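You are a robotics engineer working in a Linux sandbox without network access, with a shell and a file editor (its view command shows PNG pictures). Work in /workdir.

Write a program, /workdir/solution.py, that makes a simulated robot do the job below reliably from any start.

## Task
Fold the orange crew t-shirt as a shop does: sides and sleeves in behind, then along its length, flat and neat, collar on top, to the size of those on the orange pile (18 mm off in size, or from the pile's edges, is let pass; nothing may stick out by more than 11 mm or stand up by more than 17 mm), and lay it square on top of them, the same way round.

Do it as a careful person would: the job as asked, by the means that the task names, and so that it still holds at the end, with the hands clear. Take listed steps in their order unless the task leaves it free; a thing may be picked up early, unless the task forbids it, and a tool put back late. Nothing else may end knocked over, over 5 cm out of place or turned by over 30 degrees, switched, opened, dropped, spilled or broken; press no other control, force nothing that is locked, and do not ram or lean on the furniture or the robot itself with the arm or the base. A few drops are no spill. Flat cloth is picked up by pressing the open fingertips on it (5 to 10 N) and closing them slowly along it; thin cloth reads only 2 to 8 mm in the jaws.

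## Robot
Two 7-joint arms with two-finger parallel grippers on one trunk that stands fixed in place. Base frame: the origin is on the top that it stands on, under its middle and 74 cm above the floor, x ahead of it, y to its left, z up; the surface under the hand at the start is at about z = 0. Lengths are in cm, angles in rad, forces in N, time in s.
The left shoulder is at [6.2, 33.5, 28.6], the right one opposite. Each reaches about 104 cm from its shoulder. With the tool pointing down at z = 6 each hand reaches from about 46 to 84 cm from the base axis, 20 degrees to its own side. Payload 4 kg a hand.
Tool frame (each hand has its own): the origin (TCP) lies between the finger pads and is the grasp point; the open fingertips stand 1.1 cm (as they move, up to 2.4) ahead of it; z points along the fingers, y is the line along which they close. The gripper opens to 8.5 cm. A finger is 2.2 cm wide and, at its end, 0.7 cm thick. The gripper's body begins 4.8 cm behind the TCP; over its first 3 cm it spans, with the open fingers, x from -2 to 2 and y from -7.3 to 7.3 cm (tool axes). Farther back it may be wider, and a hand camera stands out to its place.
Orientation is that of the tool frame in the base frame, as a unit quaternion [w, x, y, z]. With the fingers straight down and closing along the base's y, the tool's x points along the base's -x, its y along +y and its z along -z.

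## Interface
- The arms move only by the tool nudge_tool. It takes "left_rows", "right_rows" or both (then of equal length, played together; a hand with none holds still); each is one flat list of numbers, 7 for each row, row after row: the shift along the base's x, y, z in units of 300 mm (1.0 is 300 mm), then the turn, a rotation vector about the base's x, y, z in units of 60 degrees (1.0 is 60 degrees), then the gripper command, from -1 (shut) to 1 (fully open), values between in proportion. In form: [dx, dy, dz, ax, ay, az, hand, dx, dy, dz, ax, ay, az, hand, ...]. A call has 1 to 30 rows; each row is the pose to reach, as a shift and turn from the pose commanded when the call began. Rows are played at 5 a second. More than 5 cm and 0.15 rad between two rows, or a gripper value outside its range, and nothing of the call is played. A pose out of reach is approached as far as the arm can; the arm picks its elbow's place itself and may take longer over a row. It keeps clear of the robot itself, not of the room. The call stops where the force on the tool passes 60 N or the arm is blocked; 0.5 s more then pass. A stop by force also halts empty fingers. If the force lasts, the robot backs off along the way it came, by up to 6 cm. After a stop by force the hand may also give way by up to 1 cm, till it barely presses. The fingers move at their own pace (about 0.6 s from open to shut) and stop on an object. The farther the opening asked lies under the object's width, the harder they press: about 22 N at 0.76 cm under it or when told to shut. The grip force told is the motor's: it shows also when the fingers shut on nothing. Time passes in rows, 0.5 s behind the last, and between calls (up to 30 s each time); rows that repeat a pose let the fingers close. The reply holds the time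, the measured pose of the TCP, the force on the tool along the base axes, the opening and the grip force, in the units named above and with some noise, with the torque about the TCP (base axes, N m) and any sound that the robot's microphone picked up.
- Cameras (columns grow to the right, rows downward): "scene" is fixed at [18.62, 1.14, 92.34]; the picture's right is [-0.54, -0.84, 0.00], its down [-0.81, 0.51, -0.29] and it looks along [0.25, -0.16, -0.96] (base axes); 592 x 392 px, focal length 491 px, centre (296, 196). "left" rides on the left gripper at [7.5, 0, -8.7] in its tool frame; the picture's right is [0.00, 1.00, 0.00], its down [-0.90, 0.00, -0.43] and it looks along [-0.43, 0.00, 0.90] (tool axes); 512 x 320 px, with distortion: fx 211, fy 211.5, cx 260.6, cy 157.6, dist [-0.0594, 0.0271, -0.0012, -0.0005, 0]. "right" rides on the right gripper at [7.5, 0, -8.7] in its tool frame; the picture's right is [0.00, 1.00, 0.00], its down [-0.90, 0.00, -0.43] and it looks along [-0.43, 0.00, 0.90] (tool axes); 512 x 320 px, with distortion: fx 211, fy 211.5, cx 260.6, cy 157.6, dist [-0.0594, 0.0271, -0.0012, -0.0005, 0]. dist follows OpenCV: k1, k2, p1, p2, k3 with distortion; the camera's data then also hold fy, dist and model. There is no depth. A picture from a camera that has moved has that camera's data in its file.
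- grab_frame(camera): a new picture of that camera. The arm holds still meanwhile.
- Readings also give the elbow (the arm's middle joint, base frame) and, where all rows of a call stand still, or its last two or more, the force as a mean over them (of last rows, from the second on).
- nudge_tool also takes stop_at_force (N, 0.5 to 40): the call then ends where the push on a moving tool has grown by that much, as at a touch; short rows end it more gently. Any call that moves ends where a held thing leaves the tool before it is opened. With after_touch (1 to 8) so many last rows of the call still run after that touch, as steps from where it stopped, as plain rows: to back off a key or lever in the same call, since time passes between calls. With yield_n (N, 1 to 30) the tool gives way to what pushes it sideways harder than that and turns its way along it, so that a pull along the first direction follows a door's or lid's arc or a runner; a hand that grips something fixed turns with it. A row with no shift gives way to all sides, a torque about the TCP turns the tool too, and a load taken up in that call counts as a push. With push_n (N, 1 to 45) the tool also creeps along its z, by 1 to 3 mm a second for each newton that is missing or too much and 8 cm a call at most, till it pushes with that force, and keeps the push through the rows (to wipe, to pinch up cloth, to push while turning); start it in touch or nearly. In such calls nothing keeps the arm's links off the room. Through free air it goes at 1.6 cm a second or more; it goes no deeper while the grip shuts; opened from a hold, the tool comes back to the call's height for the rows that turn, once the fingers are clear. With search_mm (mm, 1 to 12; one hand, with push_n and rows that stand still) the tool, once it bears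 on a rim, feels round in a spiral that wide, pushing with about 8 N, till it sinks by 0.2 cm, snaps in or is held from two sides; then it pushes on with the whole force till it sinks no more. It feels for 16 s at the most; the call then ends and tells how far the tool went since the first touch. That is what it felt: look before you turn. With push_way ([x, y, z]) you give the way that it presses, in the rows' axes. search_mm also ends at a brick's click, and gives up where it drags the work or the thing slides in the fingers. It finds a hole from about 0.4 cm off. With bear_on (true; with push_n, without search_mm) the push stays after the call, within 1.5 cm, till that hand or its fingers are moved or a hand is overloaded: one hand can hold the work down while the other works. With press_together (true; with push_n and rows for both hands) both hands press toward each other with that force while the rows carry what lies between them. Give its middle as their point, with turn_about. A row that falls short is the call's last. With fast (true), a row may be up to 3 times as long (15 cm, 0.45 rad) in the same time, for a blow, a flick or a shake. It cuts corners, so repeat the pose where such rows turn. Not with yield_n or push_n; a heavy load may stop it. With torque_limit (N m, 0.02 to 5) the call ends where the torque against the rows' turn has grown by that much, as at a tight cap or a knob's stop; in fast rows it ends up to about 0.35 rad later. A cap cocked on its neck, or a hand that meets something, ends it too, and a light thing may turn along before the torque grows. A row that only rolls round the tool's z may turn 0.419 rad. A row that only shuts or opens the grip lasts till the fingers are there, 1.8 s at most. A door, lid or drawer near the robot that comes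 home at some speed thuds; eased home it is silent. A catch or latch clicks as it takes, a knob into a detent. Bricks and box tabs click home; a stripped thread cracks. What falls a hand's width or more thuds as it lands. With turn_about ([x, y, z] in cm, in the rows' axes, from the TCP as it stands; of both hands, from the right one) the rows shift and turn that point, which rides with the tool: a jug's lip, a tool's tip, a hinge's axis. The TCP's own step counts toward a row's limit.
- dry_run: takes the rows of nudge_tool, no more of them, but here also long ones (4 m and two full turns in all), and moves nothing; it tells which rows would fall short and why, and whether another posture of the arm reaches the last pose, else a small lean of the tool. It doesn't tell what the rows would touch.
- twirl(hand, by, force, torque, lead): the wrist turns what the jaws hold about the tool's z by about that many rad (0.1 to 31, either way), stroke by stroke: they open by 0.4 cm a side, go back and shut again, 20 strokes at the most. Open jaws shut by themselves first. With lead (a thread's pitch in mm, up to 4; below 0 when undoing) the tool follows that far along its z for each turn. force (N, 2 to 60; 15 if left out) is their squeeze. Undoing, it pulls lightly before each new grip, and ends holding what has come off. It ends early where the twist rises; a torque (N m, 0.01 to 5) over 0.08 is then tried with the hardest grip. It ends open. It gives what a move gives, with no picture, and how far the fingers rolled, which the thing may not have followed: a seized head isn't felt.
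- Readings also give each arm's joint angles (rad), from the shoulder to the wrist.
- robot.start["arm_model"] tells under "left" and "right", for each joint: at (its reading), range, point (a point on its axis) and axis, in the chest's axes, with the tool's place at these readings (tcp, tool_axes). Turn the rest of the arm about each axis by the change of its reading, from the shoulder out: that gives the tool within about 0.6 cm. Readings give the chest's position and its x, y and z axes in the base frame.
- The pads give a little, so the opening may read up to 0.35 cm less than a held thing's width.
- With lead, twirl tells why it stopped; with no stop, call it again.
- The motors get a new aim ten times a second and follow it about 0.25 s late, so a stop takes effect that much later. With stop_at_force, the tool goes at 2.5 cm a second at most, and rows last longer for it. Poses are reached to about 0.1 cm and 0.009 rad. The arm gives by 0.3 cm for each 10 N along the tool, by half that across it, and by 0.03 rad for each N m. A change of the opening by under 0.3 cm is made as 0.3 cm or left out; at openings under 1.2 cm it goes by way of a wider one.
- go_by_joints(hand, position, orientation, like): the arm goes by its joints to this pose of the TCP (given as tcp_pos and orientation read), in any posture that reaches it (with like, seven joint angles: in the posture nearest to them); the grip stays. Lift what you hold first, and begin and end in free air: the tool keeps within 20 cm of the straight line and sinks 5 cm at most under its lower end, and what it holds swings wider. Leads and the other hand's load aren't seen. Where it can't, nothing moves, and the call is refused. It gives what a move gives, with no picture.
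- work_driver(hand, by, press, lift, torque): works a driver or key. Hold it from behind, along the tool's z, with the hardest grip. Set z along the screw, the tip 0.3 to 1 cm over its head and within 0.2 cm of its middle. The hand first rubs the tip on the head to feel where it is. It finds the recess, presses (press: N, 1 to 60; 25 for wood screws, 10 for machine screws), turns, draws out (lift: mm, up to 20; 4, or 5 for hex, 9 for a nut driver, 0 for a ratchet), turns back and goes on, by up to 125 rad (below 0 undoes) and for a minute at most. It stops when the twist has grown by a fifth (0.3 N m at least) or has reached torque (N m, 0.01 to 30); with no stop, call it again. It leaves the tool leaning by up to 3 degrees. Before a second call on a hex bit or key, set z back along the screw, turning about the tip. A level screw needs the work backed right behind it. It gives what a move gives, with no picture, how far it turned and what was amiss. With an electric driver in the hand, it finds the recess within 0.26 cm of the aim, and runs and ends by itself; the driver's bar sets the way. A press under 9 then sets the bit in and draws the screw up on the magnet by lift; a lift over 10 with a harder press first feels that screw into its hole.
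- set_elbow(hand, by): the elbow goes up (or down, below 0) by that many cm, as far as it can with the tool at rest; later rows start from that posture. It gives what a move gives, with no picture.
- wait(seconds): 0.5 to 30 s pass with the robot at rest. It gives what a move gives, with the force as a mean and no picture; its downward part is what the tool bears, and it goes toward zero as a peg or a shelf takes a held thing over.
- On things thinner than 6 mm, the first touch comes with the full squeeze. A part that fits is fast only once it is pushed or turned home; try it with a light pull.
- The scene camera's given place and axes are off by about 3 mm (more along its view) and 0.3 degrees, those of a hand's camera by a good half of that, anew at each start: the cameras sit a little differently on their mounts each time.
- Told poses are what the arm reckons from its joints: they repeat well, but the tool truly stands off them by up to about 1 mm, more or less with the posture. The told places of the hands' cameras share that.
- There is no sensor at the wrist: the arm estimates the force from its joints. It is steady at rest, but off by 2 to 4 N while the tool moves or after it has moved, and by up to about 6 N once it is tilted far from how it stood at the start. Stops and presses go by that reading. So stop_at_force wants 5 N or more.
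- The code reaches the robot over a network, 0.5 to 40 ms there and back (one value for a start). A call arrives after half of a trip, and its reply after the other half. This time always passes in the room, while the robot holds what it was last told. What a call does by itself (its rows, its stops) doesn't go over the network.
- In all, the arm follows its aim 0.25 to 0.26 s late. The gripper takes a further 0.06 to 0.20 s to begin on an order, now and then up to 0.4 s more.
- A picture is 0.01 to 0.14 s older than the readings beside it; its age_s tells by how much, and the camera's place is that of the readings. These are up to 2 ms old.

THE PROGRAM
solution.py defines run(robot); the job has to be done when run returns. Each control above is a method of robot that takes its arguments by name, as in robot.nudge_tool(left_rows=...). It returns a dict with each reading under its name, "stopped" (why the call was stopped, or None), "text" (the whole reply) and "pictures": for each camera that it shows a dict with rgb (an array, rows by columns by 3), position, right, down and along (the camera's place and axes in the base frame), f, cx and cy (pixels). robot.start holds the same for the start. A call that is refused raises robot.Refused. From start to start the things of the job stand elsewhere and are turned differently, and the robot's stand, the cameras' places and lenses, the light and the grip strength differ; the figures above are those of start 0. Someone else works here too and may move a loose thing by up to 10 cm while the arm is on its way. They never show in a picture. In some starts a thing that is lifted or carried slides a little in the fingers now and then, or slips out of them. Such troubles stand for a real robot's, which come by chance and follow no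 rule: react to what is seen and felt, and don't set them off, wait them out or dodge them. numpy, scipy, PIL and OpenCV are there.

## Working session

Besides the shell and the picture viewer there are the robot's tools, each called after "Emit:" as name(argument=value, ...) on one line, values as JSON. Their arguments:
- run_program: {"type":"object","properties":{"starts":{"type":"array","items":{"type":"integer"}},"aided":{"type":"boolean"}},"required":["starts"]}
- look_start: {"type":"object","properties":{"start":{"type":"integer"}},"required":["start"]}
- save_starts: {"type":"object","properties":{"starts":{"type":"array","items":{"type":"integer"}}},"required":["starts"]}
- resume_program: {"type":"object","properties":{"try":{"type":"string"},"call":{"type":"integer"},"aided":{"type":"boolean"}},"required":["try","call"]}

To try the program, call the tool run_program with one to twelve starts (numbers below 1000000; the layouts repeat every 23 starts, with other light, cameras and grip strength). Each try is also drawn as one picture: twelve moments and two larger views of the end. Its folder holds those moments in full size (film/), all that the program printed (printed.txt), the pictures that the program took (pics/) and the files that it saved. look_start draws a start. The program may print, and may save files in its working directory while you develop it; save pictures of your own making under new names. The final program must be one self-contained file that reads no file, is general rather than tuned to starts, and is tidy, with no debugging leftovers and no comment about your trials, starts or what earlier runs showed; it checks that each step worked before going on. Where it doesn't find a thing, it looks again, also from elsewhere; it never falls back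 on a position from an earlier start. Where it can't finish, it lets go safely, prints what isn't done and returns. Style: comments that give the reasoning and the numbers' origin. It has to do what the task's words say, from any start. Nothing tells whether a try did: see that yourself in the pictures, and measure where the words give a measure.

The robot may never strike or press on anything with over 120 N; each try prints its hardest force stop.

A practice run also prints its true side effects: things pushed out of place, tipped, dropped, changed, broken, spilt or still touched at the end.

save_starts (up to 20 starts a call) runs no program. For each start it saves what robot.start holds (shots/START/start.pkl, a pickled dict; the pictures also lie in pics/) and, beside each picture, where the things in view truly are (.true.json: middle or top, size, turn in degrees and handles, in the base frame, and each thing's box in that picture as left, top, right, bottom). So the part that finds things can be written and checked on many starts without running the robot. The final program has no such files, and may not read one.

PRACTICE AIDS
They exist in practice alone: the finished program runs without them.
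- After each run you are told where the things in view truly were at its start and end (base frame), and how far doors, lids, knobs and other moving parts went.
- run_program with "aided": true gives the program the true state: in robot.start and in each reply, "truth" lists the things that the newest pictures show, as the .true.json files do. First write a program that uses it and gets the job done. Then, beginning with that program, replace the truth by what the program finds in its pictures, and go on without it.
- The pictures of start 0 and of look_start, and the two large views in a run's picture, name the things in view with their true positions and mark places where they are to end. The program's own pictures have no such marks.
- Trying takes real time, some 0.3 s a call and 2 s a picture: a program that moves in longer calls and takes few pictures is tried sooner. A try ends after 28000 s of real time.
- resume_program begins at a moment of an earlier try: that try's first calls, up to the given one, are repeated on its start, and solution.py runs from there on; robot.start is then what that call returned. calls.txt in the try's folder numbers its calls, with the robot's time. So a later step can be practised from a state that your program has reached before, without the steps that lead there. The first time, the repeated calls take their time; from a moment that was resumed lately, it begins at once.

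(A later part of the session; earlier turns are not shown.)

```bash
cd /workdir; cat src/f_hands.py
```

```text
# ------------------------------------------------------------ handling cloth

HOVER = 9.0                     # fingertips over the cloth before a pinch


class Hold:
    """A pinch at a point of the cloth's edge, `out` pointing off the cloth.

    Without `across`, one fingertip is set down `bite` inside the edge and stays
    there, while the other sweeps the edge up against it. With it, both are set
    down `bite` inside and close along that direction, raising a small ridge.
    `swings` are turns of the closing line that do as well, `splays` leans that keep
    two hands apart, `support` the height of what the cloth lies on."""

    def __init__(self, point, out, bite=3.0, opening=5.0, across=None, swings=(0,), splays=((0, 0),), support=0.0):
        self.point, self.out, self.across = np.array(point), unit(out), across
        self.bite, self.opening, self.swings, self.splays, self.support = bite, opening, swings, np.array(splays, float), support

    def closing(self, swing):
        return turned(self.out if self.across is None else self.across, swing)

    def spots(self, swing):
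        """The middle between the fingertips when they touch down, and when shut."""
        if self.across is not None:
            return (self.point - self.out * self.bite,) * 2
        shut = self.point - self.closing(swing) * (self.bite - 0.2)
        return shut + self.closing(swing) * (self.opening / 2 - 0.2), shut

    def fingers(self, swing):
        """Where the two fingertips touch down."""
        return self.spots(swing)[0] + np.outer((1, -1), self.closing(swing)) * (self.opening / 2 + 0.4)

    def placed(self, frame):
        """This hold, given in a frame, as it is on the top."""
        return Hold(frame.world(self.point), frame.way(self.out), self.bite, self.opening,
                    None if self.across is None else frame.way(self.across),
                    [swing * frame.handedness() for swing in self.swings], frame.way(self.splays), self.support)


def turn_price(degrees):
    """For turning the line between two hands that hold the shirt."""
    return (degrees / 100) ** 4


def drawn_out(hang, draw):
    """The stops (as in Lay) that draw out a shirt which hangs down by `hang`. Its far end is
    set down early and dragged, which uncurls it. The hands sink no faster than they go on;
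    what a short draw leaves is let down in a fold at the end."""
    begin, top = draw - 3, 0.83 * hang
    low = max(top - begin, 4.5)
    return [(draw, hang + 4, 0), *((begin * (1 - f), top + (low - top) * f, 24 * f) for f in (0.0, 0.5, 1.0)), (0.0, 3.3, 30)]


def doubled_under(hang, draw):
    """The stops that lay only the nearest `draw` cm flat; the rest goes under it."""
    return [(draw - 15, hang + 4, 0), (draw, draw, 0), (draw - 4, draw - 2, 0), (0.4 * draw, 0.5 * draw, 14), (0.0, 3.3, 28)]


class Lay:
    """A kind of lay, and its price at every place on the bench.

    In a lay the shirt is lifted by one hold, or two that are `span` apart when taut,
    until it hangs free; then it is drawn down onto the top so that it trails out flat
    behind the hands. It ends in a frame: the origin between the hands, the first axis
    toward the first hold, the second along the cloth.

    `paths` are (stops, price), the stops being (place on the second axis, height,
    degrees by which the fingers trail). judge(frames, stops) prices how the shirt would
    lie. `slant` is the share of their height by which the first hand goes higher, the
    second lower."""
    TURNS = np.arange(0, 360, 10)

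    def __init__(self, rig, bench, span, paths, judge, slant=0.0):
        self.span, self.slant, self.paths = span, slant, [stops for stops, _ in paths]
        self.offsets = np.array([span / 2, -span / 2] if span else [0.0])
        xy = bench.grid.xy[::2, ::2].reshape(-1, 2)
        reach = np.sort([rig.reach(h, xy) for h in HANDS], 0)[len(self.offsets) - 1]
        xy = xy[(xy[:, 0] > 0) & (reach < 2) & (bench.room(xy) > 1)]
        place, turn, side = (v.ravel() for v in np.meshgrid(range(len(xy)), self.TURNS, (1, -1) if span else (1,)))
        frames = Frame(xy[place], heading(turn), left_of(heading(turn)) * side[:, None])
        frames = frames[(bench.room(self.hands_at(frames, 0.0)) > 1).all(1)]
        parts = []
        for k, (stops, extra) in enumerate(paths):
            price = extra + self.hazard(bench, frames, stops)
            some = np.argsort(price)[:12000]
            parts.append((some, np.full(len(some), k), price[some] + judge(frames[some], stops)))
        some, self.path, self.own = (np.concatenate(v) for v in zip(*parts))
        self.frames = frames[some]
        self.prices = {hands: self.own + np.concatenate([self.effort(rig, frames[part[0]], hands, stops)
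                                                         for part, stops in zip(parts, self.paths)])
                       for hands in itertools.permutations(HANDS, len(self.offsets))}
        least = np.full((2, len(self.TURNS)), 9.0)
        np.minimum.at(least, self.index(self.frames), np.min(list(self.prices.values()), 0))
        self.least = (least[:, None] + turn_price(wrap(self.TURNS[:, None] - self.TURNS))).min(2) - least.min()

    def index(self, frames):
        return (frames.handedness() < 0).astype(int), np.round(bearing(frames.first) / 10).astype(int) % len(self.TURNS)

    def onward(self, frames):
        """What this kind of lay costs more than at best, for holds that lie along the
        first axis of the frames and are to end in a frame of the same handedness."""
        return self.least[self.index(frames)]

    def blame(self, frame, by=1.0):
        """Raise the price round a frame in which the lay has failed."""
        near = (norm(self.frames.origin - frame.origin) < 10) & (dot(self.frames.second, frame.second) > 0.9)
        self.prices = {hands: price + by * near for hands, price in self.prices.items()}

    def hands_at(self, frames, place):
        return frames.world(np.c_[self.offsets, place + 0 * self.offsets])

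    def hazard(self, bench, frames, stops):
        """A price for what the hanging cloth would brush, and for holding it out over the
        floor, where it would be lost if it slipped; a single hand must not do that."""
        places = [place for place, _, _ in stops]
        swept = frames.world(list(itertools.product(np.linspace(-0.5, 0.5, 5 if self.span else 2) * max(self.span, 10),
                                                    np.linspace(min(places), max(places), 6))))
        depth = bench.depth(self.hands_at(frames, places[0])).mean(1)
        return ((short(np.minimum(bench.fence(swept), bench.clear(swept)).min(1), 6.0) / 5) ** 2
                + 2 * (bench.pile.distance(swept) < 0).mean(1)
                + (short(bench.pile.distance(self.hands_at(frames, 0.0)).min(1), 7.0) / 5) ** 2
                + (short(depth, 0.0) / 20 if self.span else short(depth, 12.0) / 8) ** 2)

    def effort(self, rig, frames, hands, stops):
        """A rough price for the arms."""
        price = 0.0
        for (place, z, trail), weight in ((stops[0], 0.5), (stops[2], 0.5), (stops[-1], 1.0)):
            xy = self.hands_at(frames, place)
            for k, h in enumerate(hands):
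                if z < 5 and self.span:
                    price = price + rig.reach(h, xy[:, k], -frames.second, 3.0, -trail)
                else:
                    price = price + weight * rig.reach(h, xy[:, k], None, z - 3, limit=min(36 + z, 72))
            if self.span:
                price = price + weight * rig.tangle({h: xy[:, k] for k, h in enumerate(hands)})
        return price


class Hands:
    """Looking at cloth, pinching it, and laying it down."""

    def __init__(self, robot):
        self.rig = Rig(robot)
        self.bench = Bench(self.rig)

    # Looking

    def pictures_of(self, centre, long_way, height=58.0, apart=12.0):
        """Pictures of a place from both hands, side by side over it; from one, where
        there is no room for both."""
        rig = self.rig
        left = long_way * np.sign(long_way[1] + 1e-6) * apart
        plan = rig.rehearse({h: view_ways(rig.arms[h], centre + side * left, height, long_way)
                             for h, side in zip(HANDS, (1, -1))}, breadth=90)
        if plan is None:
            return [self.picture_of(centre, height, long_way)]
        rig.begin(plan)
        pictures = [rig.picture(h) for h in HANDS]
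        self.bench.learn(pictures)
        return pictures

    def picture_of(self, centre, height, long_way=None, offset=None):
        """One hand's picture of a place, from straight above it or `offset` aside."""
        rig = self.rig

        def ways(i):
            found = view_ways(rig.arms[HANDS[i]], centre, height, long_way)
            if offset is not None:
                found = [(norm((p + r @ CAMERA_PLACE)[:2] - centre - offset) / 15, [(p, r)], None)
                         for _, [(p, r)], _ in found]
            return {HANDS[i]: found}

        i, plan = rig.choose([0.2 * rig.reach(h, centre) for h in HANDS], ways)
        rig.begin(plan)
        picture = rig.picture(HANDS[i])
        self.bench.learn([picture])
        return picture

    # Pinching

    def pinch_ways(self, hand, hold):
        """The ways (as in Rig.trial) in which a hand can take a hold. The tool leans
        only about its closing line, so that both fingertips touch."""
        arm, ways = self.rig.arms[hand], []
        for swing, splay, flip in itertools.product(hold.swings, hold.splays, (1, -1)):
            closing, (spot, _) = hold.closing(swing), hold.spots(swing)
            if hold.support == 0 and self.bench.room(hold.fingers(swing)).min() < 0.7:
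                continue
            side = left_of(closing)
            lean = arm.easy_lean(at(spot, hold.support + 2), side * (splay @ side), side, 36 - norm(splay) / 2)
            r = tool_down(closing * flip, lean)
            p = tips_at(at(spot, hold.support), r, hold.opening)
            ways.append(((abs(swing) + norm(lean)) / 150, [(p + UP * HOVER, r), (p, r)], (swing, flip, tuple(splay))))
        return ways

    def carry_pose(self, hand, p, closing, wish=(0.0, 0.0), way=None, limit=60):
        """The tool at p, leaning as little off `wish` as the arm's reach allows, and high
        enough for the fingers to open without meeting the top."""
        arm = self.rig.arms[hand]
        lean = arm.easy_lean(p, np.array(wish)) if way is None else arm.easy_lean(
            p, arm.easy_lean(p, np.array(wish), way, limit), None, 24)
        r = tool_down(closing, lean)
        return at(p, max(p[2], tips_at(UP * 0.4, r, 4.0)[2])), r

    def carry_ways(self, hand, hold, stops, way=None, pinches=None):
        """The ways to take a hold and carry it through stops: (place, turn, lean)."""
        return [(price, poses + [self.carry_pose(hand, p, turned(hold.closing(swing) * flip, turn),
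                                                 turned(splay, turn) + lean, way) for p, turn, lean in stops],
                 (swing, flip, splay)) for price, poses, (swing, flip, splay) in pinches or self.pinch_ways(hand, hold)]

    def check_edge(self, hand, hold, leeway):
        """See from close above that the edge is still where it was, and aim at it anew."""
        picture = self.rig.picture(hand)
        steps = np.arange(-4.5, 4.6, 0.15)
        xy = hold.point + steps[:, None, None] * hold.out + np.linspace(-0.6, 0.6, 5)[:, None] * left_of(hold.out)
        seen, red = picture.sample(np.concatenate([xy, np.full((*xy.shape[:2], 1), 0.6)], -1), picture.redness)
        seen = (seen & (self.bench.pile.distance(xy) > 1.5)).all(1)
        if seen[np.abs(steps) < 1.5].all():
            cloth = np.median(red, 1) - self.bench.wood_colour(picture)[0] > CLOTH_RED / 2
            edges = steps[:-1][cloth[:-1] & ~cloth[1:] & seen[:-1] & seen[1:]] + 0.075
            if len(edges) == 0 or np.abs(edges).min() > leeway:
                raise Trouble("the cloth is no longer where it was seen")
            hold.point = hold.point + hold.out * edges[np.abs(edges).argmin()]

    def pinch(self, plan, leeway=3.0):
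        """Take a plan's holds; those on an edge may have moved by `leeway`."""
        rig, holds = self.rig, plan.holds
        rig.begin(plan)
        for h, hold in holds.items():
            if hold.bite:
                self.check_edge(h, hold, leeway)
        down = {h: tips_at(at(hold.spots(plan.notes[h][0])[0], hold.support), rig.aim[h][1], hold.opening)
                for h, hold in holds.items()}
        rig.move({h: (down[h] + UP * 4, None, holds[h].opening) for h in holds} | {"rows": 3},
                 {h: (down[h] + UP * 1.2,) for h in holds}, {h: (down[h] + UP * 0.15,) for h in holds} | {"rows": 2})
        # The arm gives by 0.4 cm for 10 N: where it stands now is the cloth's level, and
        # 0.25 cm under that presses with 6 N. The tips grow longer as they close.
        rig.move({h: (tips_at(at(hold.spots(plan.notes[h][0])[1], hold.support + rig.pose(h)[0][2] - down[h][2] - 0.3),
                              rig.aim[h][1], 0.0), None, 0.0) for h, hold in holds.items()} | {"rows": 5})
        self.check_grip(holds)

    def check_grip(self, hands):
        if any(self.rig.opening(h) < 0.12 for h in hands):      # cloth reads 0.2 cm or more
            raise Trouble("the fingers hold no cloth")

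    def stretch(self, span):
        """Draw the hands apart until the cloth between them is taut, as is expected
        at about `span`: beyond that its pull grows by 1 to 2 N for each cm."""
        rig, slack = self.rig, np.inf
        way = unit(rig.aim["left"][0] - rig.aim["right"][0])
        while (apart := norm(rig.aim["left"][0] - rig.aim["right"][0])) < span + 7:
            step = 0.6 if apart > span - 4 else 1.2
            rig.move({h: (rig.aim[h][0] + way * side * step,) for h, side in zip(HANDS, (1, -1))})
            pull = (rig.force("right") - rig.force("left")) @ way / 2
            slack = min(slack, pull, 1.0)
            if pull > max(slack, -1.0) + 2.5:
                break
        self.check_grip(HANDS)
        return norm(rig.aim["left"][0] - rig.aim["right"][0])

    def let_go(self, legs):
        """Open a little while drawing off along the first leg, which leaves the cloth
        lying flat; open fully on the way up."""
        rig = self.rig
        first, *rest = legs
        rig.withdraw({h: (rig.aim[h][0] + (p - rig.aim[h][0]) * 0.25, None, 4.0) for h, (p, r) in first.items()} | {"rows": 3},
                     first, *({h: (*pose, OPEN) for h, pose in leg.items()} for leg in rest))

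    # Choosing places

    def home(self):
        """The roomiest place that both hands reach."""
        xy = self.bench.grid.xy[60:110, 60:140].reshape(-1, 2)
        price = short(self.bench.room(xy), 25) / 10 + sum(self.rig.reach(h, xy) for h in HANDS)
        return xy[(price + np.abs(xy[:, 1]) / 50).argmin()]

    def pinch_price(self, frames, *holds):
        """A rough price for taking holds (one or two) that are given in frames."""
        rig, prices, spots = self.rig, [], [frames.world(hold.spots(0)[1]) for hold in holds]
        for hands in itertools.permutations(HANDS, len(holds)):
            price = rig.tangle(dict(zip(hands, spots))) if len(holds) == 2 else 0.0
            for h, hold, spot in zip(hands, holds, spots):
                price = price + np.min([rig.reach(h, spot, frames.way(left_of(hold.closing(swing)))) + abs(swing) / 150
                                        for swing in hold.swings], 0)
            prices.append(price)
        # Cloth seldom lies just as planned, so 3 cm of room are asked round the fingers.
        return np.min(prices, 0) + sum((short(self.bench.room(frames.world(hold.fingers(0))).min(-1), 3.0) / 2.5) ** 2
                                       for hold in holds)

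    # Laying

    def plan_lay(self, holds, kind, extra=0.0):
        """The hands, the frame and the plan for a lay; `extra` is added to its frames' prices."""
        rig, frames, span, count = self.rig, kind.frames, kind.span, len(kind.own)
        start = np.array([hold.point for hold in holds])
        middle = start.mean(0)
        turn = wrap(bearing(frames.first) - bearing(start[0] - start[-1])) if span else np.zeros(count)
        # On the way to the first stop the cloth hangs under the hands and must pass the columns.
        there = frames.origin + frames.second * np.array([stops[0][0] for stops in kind.paths])[kind.path, None]
        extra = extra + turn_price(turn)
        for f in (0.25, 0.5, 0.75):
            line = heading(bearing(start[0] - start[-1]) + f * turn)[:, None] * np.linspace(-0.5, 0.5, 5)[:, None] * span
            extra = extra + short(self.bench.fence((middle + (there - middle) * f)[:, None] + line).min(1), 6.0) / 6
        options, totals, traits = [], [], []
        for hands, price in kind.prices.items():
            pinches = {h: self.pinch_ways(h, hold) for h, hold in zip(hands, holds)}
            pinches = {h: list({way[2]: way for _, way, _, _ in rig.trial(h, ways)}.values()) for h, ways in pinches.items()}
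            plan = rig.rehearse(pinches)
            if plan:
                options.append((hands, pinches))
                totals.append(price + extra + plan.cost / 2)
                traits.append(np.c_[frames.origin / 7, frames.first * 3, frames.second, np.full(count, len(options))])
        if not options:
            raise Trouble("the arms do not reach the holds")

        def build(index):
            (hands, pinches), i = options[index // count], index % count
            frame, built = frames[i], {}
            (b, z, _), *rest = kind.paths[kind.path[i]]
            # The fingers trail at the end, so that what they hold lies down forward.
            rest += [(-4, rest[-1][1] + 1.5, rest[-1][2]), (-4, 14, rest[-1][2] / 2)]
            for h, hold, a in zip(hands, holds, kind.offsets):
                # Until it is stretched the cloth keeps the slack that it had.
                near = np.sign(a) * (norm(hold.spots(0)[1] - middle) - 0.7)
                between = (middle + frame.world((0, b))) / 2 + turned(unit(hold.point - middle), turn[i] / 2) * abs(near)
                stops = [(at(hold.spots(0)[1], 10), 0, 0), (at(between, 0.7 * z), turn[i] / 2, 0), (at(frame.world((near, b)), z), turn[i], 0)]
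                stops += [(at(frame.world((a, place)), height * (1 + kind.slant * np.sign(a))), turn[i], frame.second * trail)
                          for place, height, trail in rest]
                if not span:        # a single hand turns along with its arm
                    out = rig.arms[h].outward
                    stops = [(p, wrap(bearing(out(p)) - bearing(out(hold.point))), 0) for p, _, _ in stops]
                built[h] = self.carry_ways(h, hold, stops, frame.second if span else None, pinches[h])
            return built

        index, plan = rig.choose(np.concatenate(totals), build, np.concatenate(traits))
        frame = frames[index % count]
        self.note("lay", options[index // count][0], frame.origin, round(bearing(frame.first)), round(bearing(-frame.second)), kind.paths[kind.path[index % count]][0][0], round(plan.cost, 2), np.concatenate(totals)[index], kind.own[index % count], plan)
        plan.holds, plan.frame, plan.kind = dict(zip(options[index // count][0], holds)), frame, kind
        return plan

    def lay(self, plan):
        """Lift the shirt by a plan's holds, which have been taken, and lay it."""
        rig, span = self.rig, plan.kind.span
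        try:
            rig.move(plan.leg(2), plan.leg(3), plan.leg(4))
            self.check_grip(plan.holds)
            wider = at(plan.frame.first) * (self.stretch(span) - 1.2 - span) / 2 if span else 0.0
            legs = [{h: (plan.poses[h][k][0] + wider * sign, plan.poses[h][k][1]) for h, sign in zip(plan.holds, (1, -1))}
                    for k in range(5, len(plan))]
            rig.move(*legs[:-2])
            self.check_grip(plan.holds)
            self.let_go(legs[-2:])
        except Trouble:
            plan.kind.blame(plan.frame)
            raise

    def plan_carry(self, holds, paths, way=None):
        """The plan for carrying holds through their stops."""
        orders = list(itertools.permutations(HANDS, len(holds)))
        i, plan = self.rig.choose([0.0, 0.0], lambda i: {
            h: self.carry_ways(h, hold, stops, way) for h, hold, stops in zip(orders[i], holds, paths)})
        plan.holds = dict(zip(orders[i], holds))
        return plan

    # Sliding

    def slide_room(self, xy):
        """The least room round an outline that is slid; it may hang 3 cm over the top's edge."""
        bench = self.bench
        return np.min([bench.clear(xy), bench.pile.distance(xy) - 1, bench.depth(xy) + 4], 0).min(-1)

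    def slide_price(self, starts, goals, pivot, outline):
        """A price for straight slides between frames, and for what the outline would meet."""
        shift, turn = goals.world(pivot) - starts.world(pivot), wrap(bearing(goals.first) - bearing(starts.first))
        rooms = np.array([self.slide_room(starts.moved(pivot, shift * f, turn * f).world(outline)) for f in np.linspace(0, 1, 7)])
        return norm(shift) / 150 + turn_price(1.3 * turn) + short(rooms, np.minimum(rooms[[0, -1]].min(0), 1.0)).sum(0) / 2

    def plan_slide(self, now, spots, outline, goals, prices):
        """The plan for pressing the open fingertips on spots of a folded shirt and sliding
        it over the top into one of some frames. Spots and outline are in its frame."""
        rig, pivot = self.rig, np.mean(spots, 0)
        shift, turn = goals.world(pivot) - now.world(pivot), wrap(bearing(goals.first) - bearing(now.first))
        price = prices + self.slide_price(now, goals, pivot, outline)
        orders, totals = list(itertools.permutations(HANDS, len(spots))), []
        for hands in orders:
            totals.append(price.copy())
            for frames in (now, goals):
                places = {h: frames.world(spot) for h, spot in zip(hands, spots)}
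                totals[-1] += sum(rig.reach(h, xy, limit=30.0) for h, xy in places.items()) / 2
                totals[-1] += rig.tangle(places) / 2 if len(spots) == 2 else 0.0

        def build(index):
            built, i = {}, index % len(price)
            for h, spot in zip(orders[index // len(price)], spots):
                built[h] = []
                for way in [(0, 1), (0, -1), (1, 0), (-1, 0)]:
                    poses = []
                    for f in (0.0, 0.5, 1.0):
                        frame = now.moved(pivot, shift[i] * f, turn[i] * f)
                        p, closing = at(frame.world(spot)), frame.way(way)
                        r = tool_down(closing, rig.arms[h].easy_lean(p + UP * 2, way=left_of(closing), limit=36))
                        poses.append((tips_at(p, r, OPEN), r))
                    lifted = [(p + UP * HOVER, r) for p, r in poses]
                    built[h].append((0.2 * abs(way[0]), lifted[:1] + poses + lifted[-1:], None))
            return built

        traits = np.concatenate([np.c_[shift / 7, turn / 15, np.full(len(turn), k)] for k in range(2)])
        index, plan = rig.choose(np.concatenate(totals), build, traits)
        plan.frame = goals[index % len(price)]
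        self.note("slide", orders[index // len(price)], shift[index % len(price)], turn[index % len(price)], plan.cost, prices[index % len(price)], plan)
        return plan

    def slide(self, plan):
        rig = self.rig
        rig.begin(plan)
        heights = self.press(plan.leg(1), 3.0, 5.0)
        rig.withdraw(*({h: (p + UP * heights[h], r) for h, (p, r) in plan.leg(k).items()} | {"step": 1.3} for k in (2, 3)), plan.leg(4))

    def press(self, poses, clear, force):
        """Lower the fingertips from `clear` over poses until they press with a force.
        Returns how far over the poses they have stayed."""
        rig, heights, unloaded = self.rig, dict.fromkeys(poses, clear), None
        while True:
            rig.withdraw({h: (p + UP * heights[h], r) for h, (p, r) in poses.items()})
            unloaded = unloaded or {h: rig.force(h)[2] for h in poses}
            going = [h for h in poses if rig.force(h)[2] - unloaded[h] < force and heights[h] > -0.2]
            if not going:
                return heights
            for h in going:
                heights[h] -= 0.6 if heights[h] > 1.6 else 0.25

    def make_safe(self):
        """After a step went wrong: put down on the top what is still held, open the
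        hands and raise them."""
        rig = self.rig
        rig.aim = {h: rig.pose(h) for h in HANDS}
        for h in HANDS:
            if rig.grip[h] < OPEN and rig.opening(h) < 0.12:
                rig.play({h: (rig.aim[h][0] + UP * 2, None, OPEN), "rows": 3})
        holding = [h for h in HANDS if rig.opening(h) < 3.0]
        if holding:
            middle = np.mean([rig.aim[h][0] for h in holding], 0)
            if middle[2] > 12:
                shift = self.home() - middle[:2]
                for z in (middle[2], 9.0):
                    rig.play({h: self.carry_pose(h, at(rig.aim[h][0][:2] + shift, z), rig.aim[h][1][:2, 1]) for h in holding})
                    shift = np.zeros(2)
        for h in HANDS:
            p = rig.aim[h][0]
            if rig.opening(h) < OPEN - 0.5:
                rig.play({h: (p + UP * 0.5, None, OPEN), "rows": 4})
            if p[2] < 15:
                rig.play({h: self.carry_pose(h, at(p, 16), rig.aim[h][1][:2, 1])})

    def note(self, *words):
        pass
```

```bash
cd /workdir; cat src/c_see.py src/d_bench.py
```

```text
# -------------------------------------------------------------------- seeing

CELL = 0.25                         # cm for each cell of a top view

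# The log of red over green does not change with shade. Over the bare top's, the
# cloth's is higher by 0.43 and the floor's by up to 0.18; the print's is lower.
# With that, the log of green over blue rises 0.6 times as much for cloth and floor
# alike; the white print's falls short of this by 0.18, a blurred edge's by 0.07.
CLOTH_RED, YELLOW_FOR_RED, PRINT_PALE = 0.43, 0.6, 0.18
WOOD = (0.21, 0.33)                 # the top's own two logs; a colour cast shifts them by up to 0.1

# Where a hand's own open fingers show in its camera (pixels), with a margin.
OWN_FINGERS = np.array([(0, 262), (45, 243), (118, 228), (160, 182), (196, 182), (198, 228),
                        (180, 290), (342, 290), (324, 228), (326, 182), (362, 182), (404, 228),
                        (477, 243), (512, 256), (512, 320), (0, 320)])


class Picture:
    """A camera's picture, with the parts that show the robot masked out."""

    def __init__(self, data, camera, spheres):
        self.data, self.camera, self.rgb = data, camera, data["rgb"]
        self.eye = np.array(data["position"], float)
        logs = np.log(cv2.GaussianBlur(self.rgb.astype(np.float32), (0, 0), 0.7) + 4)
        self.redness = logs[..., 0] - logs[..., 1]
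        self.yellowness = logs[..., 1] - logs[..., 2]
        self.clear = np.ones(self.redness.shape, np.uint8)
        if camera in HANDS:
            cv2.fillPoly(self.clear, [OWN_FINGERS], 0)
        ball = unit([v for v in itertools.product((-1, 0, 1), repeat=3) if any(v)])
        for hand, centres in spheres.items():
            count = len(ARM_RADII) if hand == camera else len(RADII)
            for i in range(count):
                pair = [i, max(i - 1, 0)] if i < len(ARM_RADII) else [i]
                self.clear[self.covered(np.concatenate([centres[k] + ball * (RADII[k] + 1.2) for k in pair]))] = 0

    def covered(self, points):
        """The pixels that the hull of some points covers."""
        u, v = self.project(points)
        pixels, mask = np.c_[u, v][u > -9000], np.zeros(self.clear.shape, np.uint8)
        if len(pixels) > 2:
            cv2.fillConvexPoly(mask, cv2.convexHull(np.round(pixels).astype(np.int32)), 1)
        return mask > 0

    def project(self, points):
        """Pixel columns and rows of points; far outside for those not in front."""
        c = self.data
        d = np.asarray(points, float) - self.eye
        depth = d @ np.array(c["along"])
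        x, y = (d @ np.array(c[axis]) / np.maximum(depth, 1e-3) for axis in ("right", "down"))
        r2 = x * x + y * y
        bad = (depth < 1.0) | (r2 > 4.0)
        k1, k2, p1, p2, k3 = c.get("dist", [0.0] * 5)
        r2 = np.minimum(r2, 4.0)
        k = 1 + r2 * (k1 + r2 * (k2 + r2 * k3))
        u = c["f"] * (x * k + 2 * p1 * x * y + p2 * (r2 + 2 * x * x)) + c["cx"]
        v = c.get("fy", c["f"]) * (y * k + p1 * (r2 + 2 * y * y) + 2 * p2 * x * y) + c["cy"]
        return np.where(bad, -1e4, u).astype(np.float32), np.where(bad, -1e4, v).astype(np.float32)

    def sample(self, points, *layers):
        """Whether a 2-D array of points is seen, and the layers' values there."""
        u, v = self.project(points)
        rows, columns = self.clear.shape
        seen = (u > 1) & (u < columns - 2) & (v > 1) & (v < rows - 2)
        seen &= cv2.remap(self.clear, u, v, cv2.INTER_NEAREST) > 0
        return (seen, *(cv2.remap(layer, u, v, cv2.INTER_LINEAR) for layer in layers))

    def coarseness(self, points):
        """How many cm of a level plane go on one pixel at these points."""
        d = points - self.eye
        return np.abs(d @ np.array(self.data["along"])) ** 1.5 / np.sqrt(np.abs(d[..., 2])) / self.data["f"]


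class Grid:
    """Cells on a level plane: rows go along x, columns along y."""

    def __init__(self, low, high, cell=CELL):
        self.low, self.cell = np.array(low, float), cell
        self.xy = np.stack(np.meshgrid(*(np.arange(a, b, cell) for a, b in zip(low, high)),
                                       indexing="ij"), -1)
        self.shape = self.xy.shape[:2]

    def points(self, z):
        return np.concatenate([self.xy, np.full((*self.shape, 1), z)], -1)

    def read(self, layer, xy, order=1):
        index = (np.asarray(xy) - self.low) / self.cell
        return ndimage.map_coordinates(layer, np.moveaxis(index.reshape(-1, 2), -1, 0), np.float32,
                                       order=order, mode="nearest").reshape(index.shape[:-1])

    def depth(self, mask):
        """Signed distance to a mask's rim in cm, positive inside."""
        inside, outside = (cv2.distanceTransform(m.astype(np.uint8), cv2.DIST_L2, 5) for m in (mask, ~mask))
        return np.clip(np.where(mask, inside - 0.5, 0.5 - outside) * self.cell, -200, 200)

    def blur(self, layer, cm):
        return cv2.GaussianBlur(layer, (0, 0), cm / self.cell)

    def disc(self, radius):
        n = 2 * int(round(radius / self.cell)) + 1
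        return cv2.getStructuringElement(cv2.MORPH_ELLIPSE, (n, n))

    def morph(self, mask, operation, radius):
        return cv2.morphologyEx(mask.astype(np.uint8), operation, self.disc(radius)) > 0

    def piece(self, mask, xy):
        """The connected part of a mask that lies nearest to a point."""
        labels = ndimage.label(mask)[0]
        return labels == labels.flat[np.where(mask, norm(self.xy - xy), np.inf).argmin()]

    def outline(self, mask):
        contours = cv2.findContours(mask.astype(np.uint8), cv2.RETR_EXTERNAL, cv2.CHAIN_APPROX_NONE)[0]
        return max(contours, key=len)[:, 0, ::-1] * self.cell + self.low


class TopView:
    """Pictures laid together on a level plane: which cells are known, which show
    cloth, and how much print. `ignore` gives the corners of a thing to leave out."""

    def __init__(self, pictures, bench, centre, half, z, ignore=None, cell=CELL):
        self.pictures, self.z = pictures, z
        self.grid = grid = Grid(centre - half, centre + half, cell)
        points = grid.points(z)
        layers = []
        for pic in pictures:
            seen, red, yellow, rgb = pic.sample(points, pic.redness, pic.yellowness, pic.rgb)
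            if ignore is not None:
                seen &= pic.sample(points, pic.covered(ignore).astype(np.float32))[1] < 0.5
            red, yellow = (layer - wood for layer, wood in zip((red, yellow), bench.wood_colour(pic)))
            red = np.where(rgb[..., 0] > 240, np.maximum(red, yellow.clip(0) / YELLOW_FOR_RED), red)    # red is overexposed
            pale = (YELLOW_FOR_RED * red - yellow) * (rgb[..., 1] > 0.7 * np.median(pic.rgb[..., 1]))
            # A slanting view is as bad as a coarse one: it shifts whatever stands up.
            slant = norm(points[..., :2] - pic.eye[:2]) / (pic.eye[2] - z)
            unsure = 0.0 if pic.camera in HANDS else 0.15       # the scene camera is the worse mounted
            layers.append((red, pale, np.where(seen, pic.coarseness(points) + 0.25 * slant + unsure, np.inf)))
        reds, pales, coarse = (np.array(layer) for layer in zip(*layers))
        best = coarse.min(0)
        self.known = np.isfinite(best)
        # Cloth is where all good views show it; that drops the sides of raised folds.
        self.red = np.where(self.known, np.where(coarse <= 1.25 * best, reds, np.inf).min(0), 0.0)
        self.on_top = bench.depth(grid.xy) > 0
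        orange = grid.morph(self.red > CLOTH_RED * np.where(self.on_top, 0.5, 0.7), cv2.MORPH_OPEN, 0.5)
        # The print makes pale holes and notches in the orange.
        red, pale = (np.take_along_axis(layer, coarse.argmin(0)[None], 0)[0] for layer in (reds, pales))
        pale = grid.morph(self.known & (pale > 0.65 * PRINT_PALE), cv2.MORPH_OPEN, 0.5) & (grid.depth(orange) > -5)
        printed = ndimage.binary_propagation(pale & grid.morph(orange, cv2.MORPH_CLOSE, 3.0), mask=pale)
        self.cloth = ndimage.binary_fill_holes(grid.morph(orange | printed, cv2.MORPH_CLOSE, 1.0)) & self.known
        inner = grid.morph(self.cloth, cv2.MORPH_ERODE, 1.0) & (grid.depth(printed) > -4)
        self.print = np.clip((0.7 - red / CLOTH_RED) / 0.5, 0, 1) * (inner | printed)


class Relief:
    """A height map of a folded shirt in its slab's frame, from close pictures: for each cell,
    the height at which they agree best on the knit's mottle round it."""

    def __init__(self, pictures, bench, slab):
        self.pictures, self.slab = pictures, slab
        self.greys = [np.log(pic.rgb.astype(np.float32).sum(-1) + 10) for pic in pictures]
        # The told poses are a millimetre off; the grain of the top round the shirt tells how.
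        grid, shifts = Grid((-25, -25), (25, 25), 0.15), np.zeros((len(pictures), 2))
        marks = self.mottle(grid, 0.0, shifts, slab.box(2.5))[0] * (bench.room(slab.world(grid.xy)) > 1)
        for k in range(len(pictures)):
            match = cv2.matchTemplate(marks[k], marks[1][6:-6, 6:-6], cv2.TM_CCORR)
            match = ndimage.zoom(match, 121 / 13)
            shifts[k] = (np.array(np.unravel_index(match.argmax(), match.shape)) / 10 - 6) * grid.cell
        self.grid = grid = Grid(-slab.size / 2 - 3, slab.size / 2 + 3, 0.15)
        heights, scores = np.arange(0.0, slab.top + 4, 0.1), []
        for z in heights:
            marks, count = self.mottle(grid, z, shifts - shifts.mean(0))
            pairs = marks.sum(0) ** 2 - (marks ** 2).sum(0)
            scores.append(grid.blur(pairs, 0.6) / (grid.blur(count * (count - 1), 0.6) + 0.5))
        self.agreement = np.max(scores, 0)
        steps = ndimage.median_filter(np.argmax(scores, 0) * (self.agreement > 0.25), 7).astype(np.int16)
        self.height = heights[cv2.filterSpeckles(steps, 0, 400, 3)[0]]      # lone specks are false matches

    def mottle(self, grid, z, shifts, ignore=None):
        """Each picture's fine pattern at a height, of unit strength, and how many show a cell."""
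        marks, count = [], np.float32(0)
        for pic, grey, shift in zip(self.pictures, self.greys, shifts):
            points = np.concatenate([self.slab.world(grid.xy + shift), np.full((*grid.shape, 1), z)], -1)
            seen, grey = pic.sample(points, grey)
            if ignore is not None:
                seen &= pic.sample(points, pic.covered(ignore).astype(np.float32))[1] < 0.5
            seen = grid.morph(seen, cv2.MORPH_ERODE, 0.6)
            fine = grid.blur(grey, 0.1) - grid.blur(grey, 0.4)
            marks.append(seen * fine / np.sqrt(grid.blur(fine ** 2, 0.4) + 1e-6))
            count = count + seen
        return np.array(marks), count

    def humps(self, over):
        """The places and heights of what stands up over a height, the highest first."""
        uv, found = self.grid.xy.reshape(-1, 2), []
        height = self.height.ravel() * (np.abs(uv) < self.slab.size / 2).all(1)
        while height.max() > over:
            found.append((uv[height.argmax()], height.max()))
            height = height * (norm(uv - found[-1][0]) > 4)
        return found

    def sides(self, over):
        """How far what is higher than `over` reaches to the slab's right and left."""
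        grid = self.grid
        body = grid.morph(grid.morph(self.height > over, cv2.MORPH_CLOSE, 0.6), cv2.MORPH_OPEN, 1.5)
        v = (grid.xy[..., 1] * grid.piece(body, (0, 0)))[np.abs(grid.xy[:, 0, 0]) < 8]
        return np.percentile(-v.min(1), 80), np.percentile(v.max(1), 80)


def view_ways(arm, target, height, long_way=None):
    """Ways (as in Rig.trial) for the hand's camera to have the target in the middle
    of the picture's clear upper part (15 degrees over its axis), from as nearly
    straight above as may be and with `long_way` across the picture."""
    out = arm.outward(target)
    ups = heading(bearing(out) + np.array([0, 30, -30, 60, -60]))
    if long_way is not None:
        ups = heading(bearing(long_way) + np.array([90, -90, 70, -70, 110, -110]))
    ways = []
    for up, back, aside in itertools.product(ups, (0, 8, -8, 16, -16, 26, 38), (0, 10, -10, 20, -20)):
        eye = at(target - out * back + left_of(out) * aside, height)
        sight = unit(at(target) - eye)
        right = unit(np.cross(sight, at(up)))
        z = spin(right, CAMERA_PITCH - 15) @ sight
        r = np.column_stack([np.cross(right, z), right, z])
        skew = 0 if long_way is None else abs(up @ long_way)
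        ways.append(((back ** 2 + aside ** 2) / 800 + 0.5 * skew, [(eye - r @ CAMERA_PLACE, r)], None))
    return ways


# ----------------------------------------------------------------- the bench

class Slab(Frame):
    """A folded shirt: its middle, the direction from its collar to its fold, its
    length and width, and the height of its top."""

    def __init__(self, centre, along, size, top):
        super().__init__(centre, along, left_of(along))
        self.centre, self.along, self.size, self.top = self.origin, self.first, np.array(size), top

    def distance(self, xy):
        """How far points lie outside the rectangle; negative inside."""
        d = np.abs(self.local(xy)) - self.size / 2
        return norm(np.maximum(d, 0)) + np.minimum(d.max(-1), 0)

    def corners(self, margin=0.0):
        return self.world(np.array([(1, 1), (1, -1), (-1, -1), (-1, 1)]) * (self.size / 2 + margin))

    def box(self, margin):
        return np.array([at(xy, z) for xy in self.corners(margin) for z in (0.0, self.top)])


class Bench:
    """What is known of the top that the robot stands on: its front edge, the walls
    round it, what stands on it, and the pile."""

    def __init__(self, rig):
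        self.rig, self.pile = rig, None
        self.grid = Grid((-50, -100), (120, 130), 1.0)
        self.bare = np.zeros(self.grid.shape, bool)
        self.seen = np.zeros(self.grid.shape, bool)
        self.steps = []
        self.columns = np.array([arm.shoulder[:2] for arm in rig.arms.values()])
        self.start_spheres = np.concatenate([rig.spheres(h)[0] for h in HANDS])
        self.colours = {}

    def depth(self, xy):
        """Distance in from the front edge."""
        return self.offset - xy @ self.normal

    def wood_colour(self, pic):
        """The bare top's redness and yellowness in a picture; where too little of it
        shows, those last seen by that camera."""
        seen, red, yellow = pic.sample(self.grid.points(0), pic.redness, pic.yellowness)
        seen &= (self.depth(self.grid.xy) > 2) & (self.depth(self.grid.xy) < 65)
        known, leeway = self.colours.get(pic.camera, WOOD), 0.15
        if pic.camera not in self.colours:      # only before the robot is it sure to be the top, not a wall
            seen &= np.abs(self.grid.xy @ self.along) < np.abs(self.columns @ self.along).max() + 13
            leeway = 0.2
        seen &= (np.abs(red - known[0]) < leeway) & (yellow > known[1] - leeway)
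        if seen.sum() > 150:
            self.colours[pic.camera] = np.median(red[seen]), np.median(yellow[seen])
        return self.colours.get(pic.camera, WOOD)

    def find_edge(self, pictures):
        """The front edge is the longest straight line with the redder floor beyond it."""
        grid = Grid((-20, -90), (110, 110), 0.5)
        for pic in pictures:
            seen, red = pic.sample(grid.points(0), pic.redness)
            plain = ndimage.binary_erosion(seen & (np.abs(red - np.median(red[seen])) < 0.3), iterations=4)
            slope = np.stack([ndimage.gaussian_filter(red, 1.5, order=o) for o in ((1, 0), (0, 1))], -1) / grid.cell
            steep = plain & (norm(slope) > 0.02)
            self.steps.append(np.c_[grid.xy[steep], slope[steep]])
        steps = np.concatenate(self.steps)
        xy, slope, lines = steps[:, :2], steps[:, 2:], []
        for normal in heading(np.arange(-85, 85, 0.5)):
            votes = np.clip(slope @ normal, -0.08, 0.08) * (np.abs(unit(slope) @ normal) > 0.9)
            bins = np.arange(0, 90, 0.25) + (self.columns @ normal).max()
            tally = ndimage.gaussian_filter1d(np.histogram(xy @ normal, bins, weights=votes)[0], 2)
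            lines.append((tally.max(), bins[tally.argmax()] + 0.125, normal))
        _, self.offset, self.normal = max(lines, key=lambda line: line[0])
        self.along = left_of(self.normal)

    def learn(self, pictures):
        """Add pictures to the map of the top."""
        grid = self.grid
        on_top = self.depth(grid.xy) > 0
        for pic in pictures:
            seen, red, yellow = pic.sample(grid.points(0), pic.redness, pic.yellowness)
            red, yellow = (layer - wood for layer, wood in zip((red, yellow), self.wood_colour(pic)))
            # Walls and things are greyer or bluer than wood; cloth lies on wood.
            cloth = ndimage.binary_fill_holes(grid.morph(seen & (red > 0.1), cv2.MORPH_CLOSE, 2))
            bare = seen & on_top & (((np.abs(red) < 0.1) & (yellow > -0.09)) | cloth)
            self.bare |= grid.morph(bare, cv2.MORPH_OPEN, 2)
            self.seen |= seen & on_top
        # A wall is taken to stand just behind the farthest bare top seen that way, or
        # behind the arms as they stood at first, and 13 cm or more from a shoulder.
        self.rig.walls = []
        labels = ndimage.label(self.bare)[0]        # a patch apart is something on a wall
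        top = grid.xy[labels == np.bincount(labels[self.bare]).argmax()]
        taken = grid.morph(self.seen & ~grid.morph(self.bare, cv2.MORPH_CLOSE, 2), cv2.MORPH_OPEN, 2)
        for normal in (-self.normal, self.along, -self.along):
            offset = max(np.sort(top @ normal)[-40] - 1, (self.columns @ normal).max() + 13,
                         (self.start_spheres[:, :2] @ normal + np.tile(RADII, 2)).max() + 2)
            self.rig.walls.append((normal, offset))
            taken |= grid.xy @ normal > offset
        for foot in (*self.columns, (0.0, 0.0)):
            taken |= norm(grid.xy - foot) < 6.0
        self.clearance = grid.depth(~taken)

    def clear(self, xy):
        """Distance from whatever stands on the top, the pile apart."""
        return self.grid.read(self.clearance, xy)

    def room(self, xy):
        """Distance from anything that is not bare top."""
        room = np.minimum(self.depth(xy), self.clear(xy))
        return room if self.pile is None else np.minimum(room, self.pile.distance(xy))

    def fence(self, xy):
        """Distance from the line of the columns and the mast. Cloth that is taken across
        that line catches on them."""
        column, half = self.columns.max(0), np.abs(xy)[..., 1:] * [0, 1] + xy[..., :1] * [1, 0]
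        return norm(half - column * np.clip(half @ column / (column @ column), 0, 1)[..., None]) - 6.0

    def cramp(self, xy):
        """A price for cloth that lies on points (the last axis but one). Lying partly
        on the pile or hanging over the edge is less bad than meeting a column; with
        a quarter over the edge it may slide to the floor."""
        over, clear = np.clip(-self.depth(xy) / 3, 0, 1).mean(-1), np.minimum(self.clear(xy), self.fence(xy))
        return (short(clear, 1.0).max(-1) / 5 + 3 * (clear < 0).mean(-1)
                + 2 * over + (over / 0.15) ** 4 + 6 * np.clip(1 - self.pile.distance(xy) / 2, 0, 1).mean(-1))


# A shirt of the pile as it shows from above, in its own axes: its size, and the
# print's bar and emblem as (from, to, half width).
SLAB_SIZE = np.array([23.6, 21.3])
SLAB_PRINT = ((7.0, 9.3, 6.0, 1.0), (-1.2, 6.1, 3.7, 0.45))


def print_pattern(uv):
    """How much print a folded shirt shows at points of its own."""
    return sum(share * np.clip(np.minimum(np.minimum(uv[..., 0] - a, b - uv[..., 0]),
                                          half - np.abs(uv[..., 1])) + 0.5, 0, 1)
               for a, b, half, share in SLAB_PRINT)


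def find_print(view, where):
    """The frame (as a Slab's) in which the print's pattern best matches the print that
    shows within a mask, and their correlation."""
    grid, uv = view.grid, Grid((-4, -9), (12, 9), 0.5).xy.reshape(-1, 2)
    shown, pattern = ndimage.gaussian_filter(view.print * where, 0.5 / grid.cell), print_pattern(uv)
    middle = np.average(grid.xy.reshape(-1, 2), 0, shown.ravel() + 1e-9)
    weight = np.average(uv, 0, pattern)

    def frame(pose):
        return facing(middle + pose[:2] - turned(weight, pose[2]), pose[2])

    def mismatch(pose):
        values = grid.read(shown, frame(pose).world(uv))
        return -unit(values - values.mean()) @ unit(pattern - pattern.mean())

    first = min((np.array([0.0, 0.0, turn]) for turn in range(0, 360, 10)), key=mismatch)
    best = optimize.minimize(mismatch, first, method="Nelder-Mead", options={
        "initial_simplex": first + np.diag([1, 1, 5, 0])[:, :3], "xatol": 0.02})
    return frame(best.x), -best.fun


def find_slab(view, near=None, within=np.inf):
    """The place in a view that looks most like a folded shirt, and how much so
    (1 at best): cloth within the rectangle, none round it, the print in its place."""
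    grid, step = view.grid, int(round(1.0 / view.grid.cell))
    cloth, printed = (cv2.blur(layer.astype(np.float32), (step, step))[::step, ::step]
                      for layer in (view.known * (2.0 * view.cloth - 1), view.print))
    xy = grid.xy[::step, ::step]
    kernel = Grid((-20, -20), (21, 21), 1.0).xy
    allowed = np.ones(cloth.shape, bool) if near is None else norm(xy - near) < within
    best = (-np.inf, None)
    for along in heading(np.arange(0, 360, 6)):
        slab = Slab((0, 0), along, SLAB_SIZE, view.z)
        d, pattern = slab.distance(kernel), print_pattern(slab.local(kernel))
        inside, ring = d < -0.5, (d > 0.5) & (d < 3)
        shape = 0.3 * inside / inside.sum() - 0.2 * ring / ring.sum()
        pattern = (pattern - pattern[inside].mean()) * inside
        score = sum(cv2.filter2D(layer, -1, weights.astype(np.float32), borderType=cv2.BORDER_CONSTANT)
                    for layer, weights in ((cloth, shape), (printed, 0.5 * pattern / (pattern ** 2).sum())))
        k = np.unravel_index(np.where(allowed, score, -np.inf).argmax(), score.shape)
        if score[k] > best[0]:
            best = (score[k], Slab(xy[k], along, SLAB_SIZE, view.z))
    return best[1], best[0]


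def fit_slab(view, slab, slack=3.5):
    """Fit the rectangle to the cloth's outline: its sides give the direction, and the outer
    tenth of the outline on each side gives that side's place. What lies more than `slack`
    outside is other cloth, and hides that side."""
    body = view.grid.morph(view.cloth | (slab.distance(view.grid.xy) < -2.5), cv2.MORPH_OPEN, 0.5)
    rim = view.grid.outline(view.grid.piece(body, slab.centre))
    rim = rim[(slab.distance(rim) > -3.5) & (slab.distance(rim) < slack) & (view.grid.read(view.grid.depth(view.known), rim) > 1)]
    for _ in range(3):
        uv = slab.local(rim)
        slopes, bounds = [], np.zeros((2, 2))
        for axis, sign in itertools.product((0, 1), (-1, 1)):
            side = uv[(sign * uv[:, axis] > slab.size[axis] / 2 - 3.5)
                      & (np.abs(uv[:, 1 - axis]) < slab.size[1 - axis] / 2 - 3)]
            if len(side) < 6 / view.grid.cell:
                bounds[axis, (sign + 1) // 2] = np.nan
                continue
            bounds[axis, (sign + 1) // 2] = sign * (np.percentile(sign * side[:, axis], 90) + view.grid.cell / 2)
            if (axis, sign) != (0, -1):             # the collar's end is not straight
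                slopes.append(np.polyfit(side[:, 1 - axis], side[:, axis], 1)[0] * (1 if axis else -1))
        for axis in (0, 1):                         # a hidden side is taken from its opposite
            low, high = bounds[axis]
            if np.isnan(low) or np.isnan(high):
                middle = np.nan_to_num(np.fmax(low + slab.size[axis] / 2, high - slab.size[axis] / 2))
                bounds[axis] = middle + slab.size[axis] * np.array([-0.5, 0.5])
        along = turned(slab.along, np.degrees(np.mean(slopes)) if slopes else 0.0)
        slab = Slab(slab.world(bounds.mean(1)), along, bounds[:, 1] - bounds[:, 0], slab.top)
    return slab


def print_height(pictures, slab):
    """The height at which two pictures from different places agree on the print."""
    uv = Grid((-3, -8), (11, 8)).xy
    heights, agreement = np.arange(1.0, 12.0, 0.2), []
    for z in heights:
        points = np.concatenate([slab.world(uv), np.full((*uv.shape[:2], 1), z)], -1)
        (seen_a, a), (seen_b, b) = (pic.sample(points, pic.redness) for pic in pictures)
        both = seen_a & seen_b
        agreement.append(np.corrcoef(a[both], b[both])[0, 1] if both.mean() > 0.5 else -1)
    return heights[np.argmax(agreement)], max(agreement)
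```

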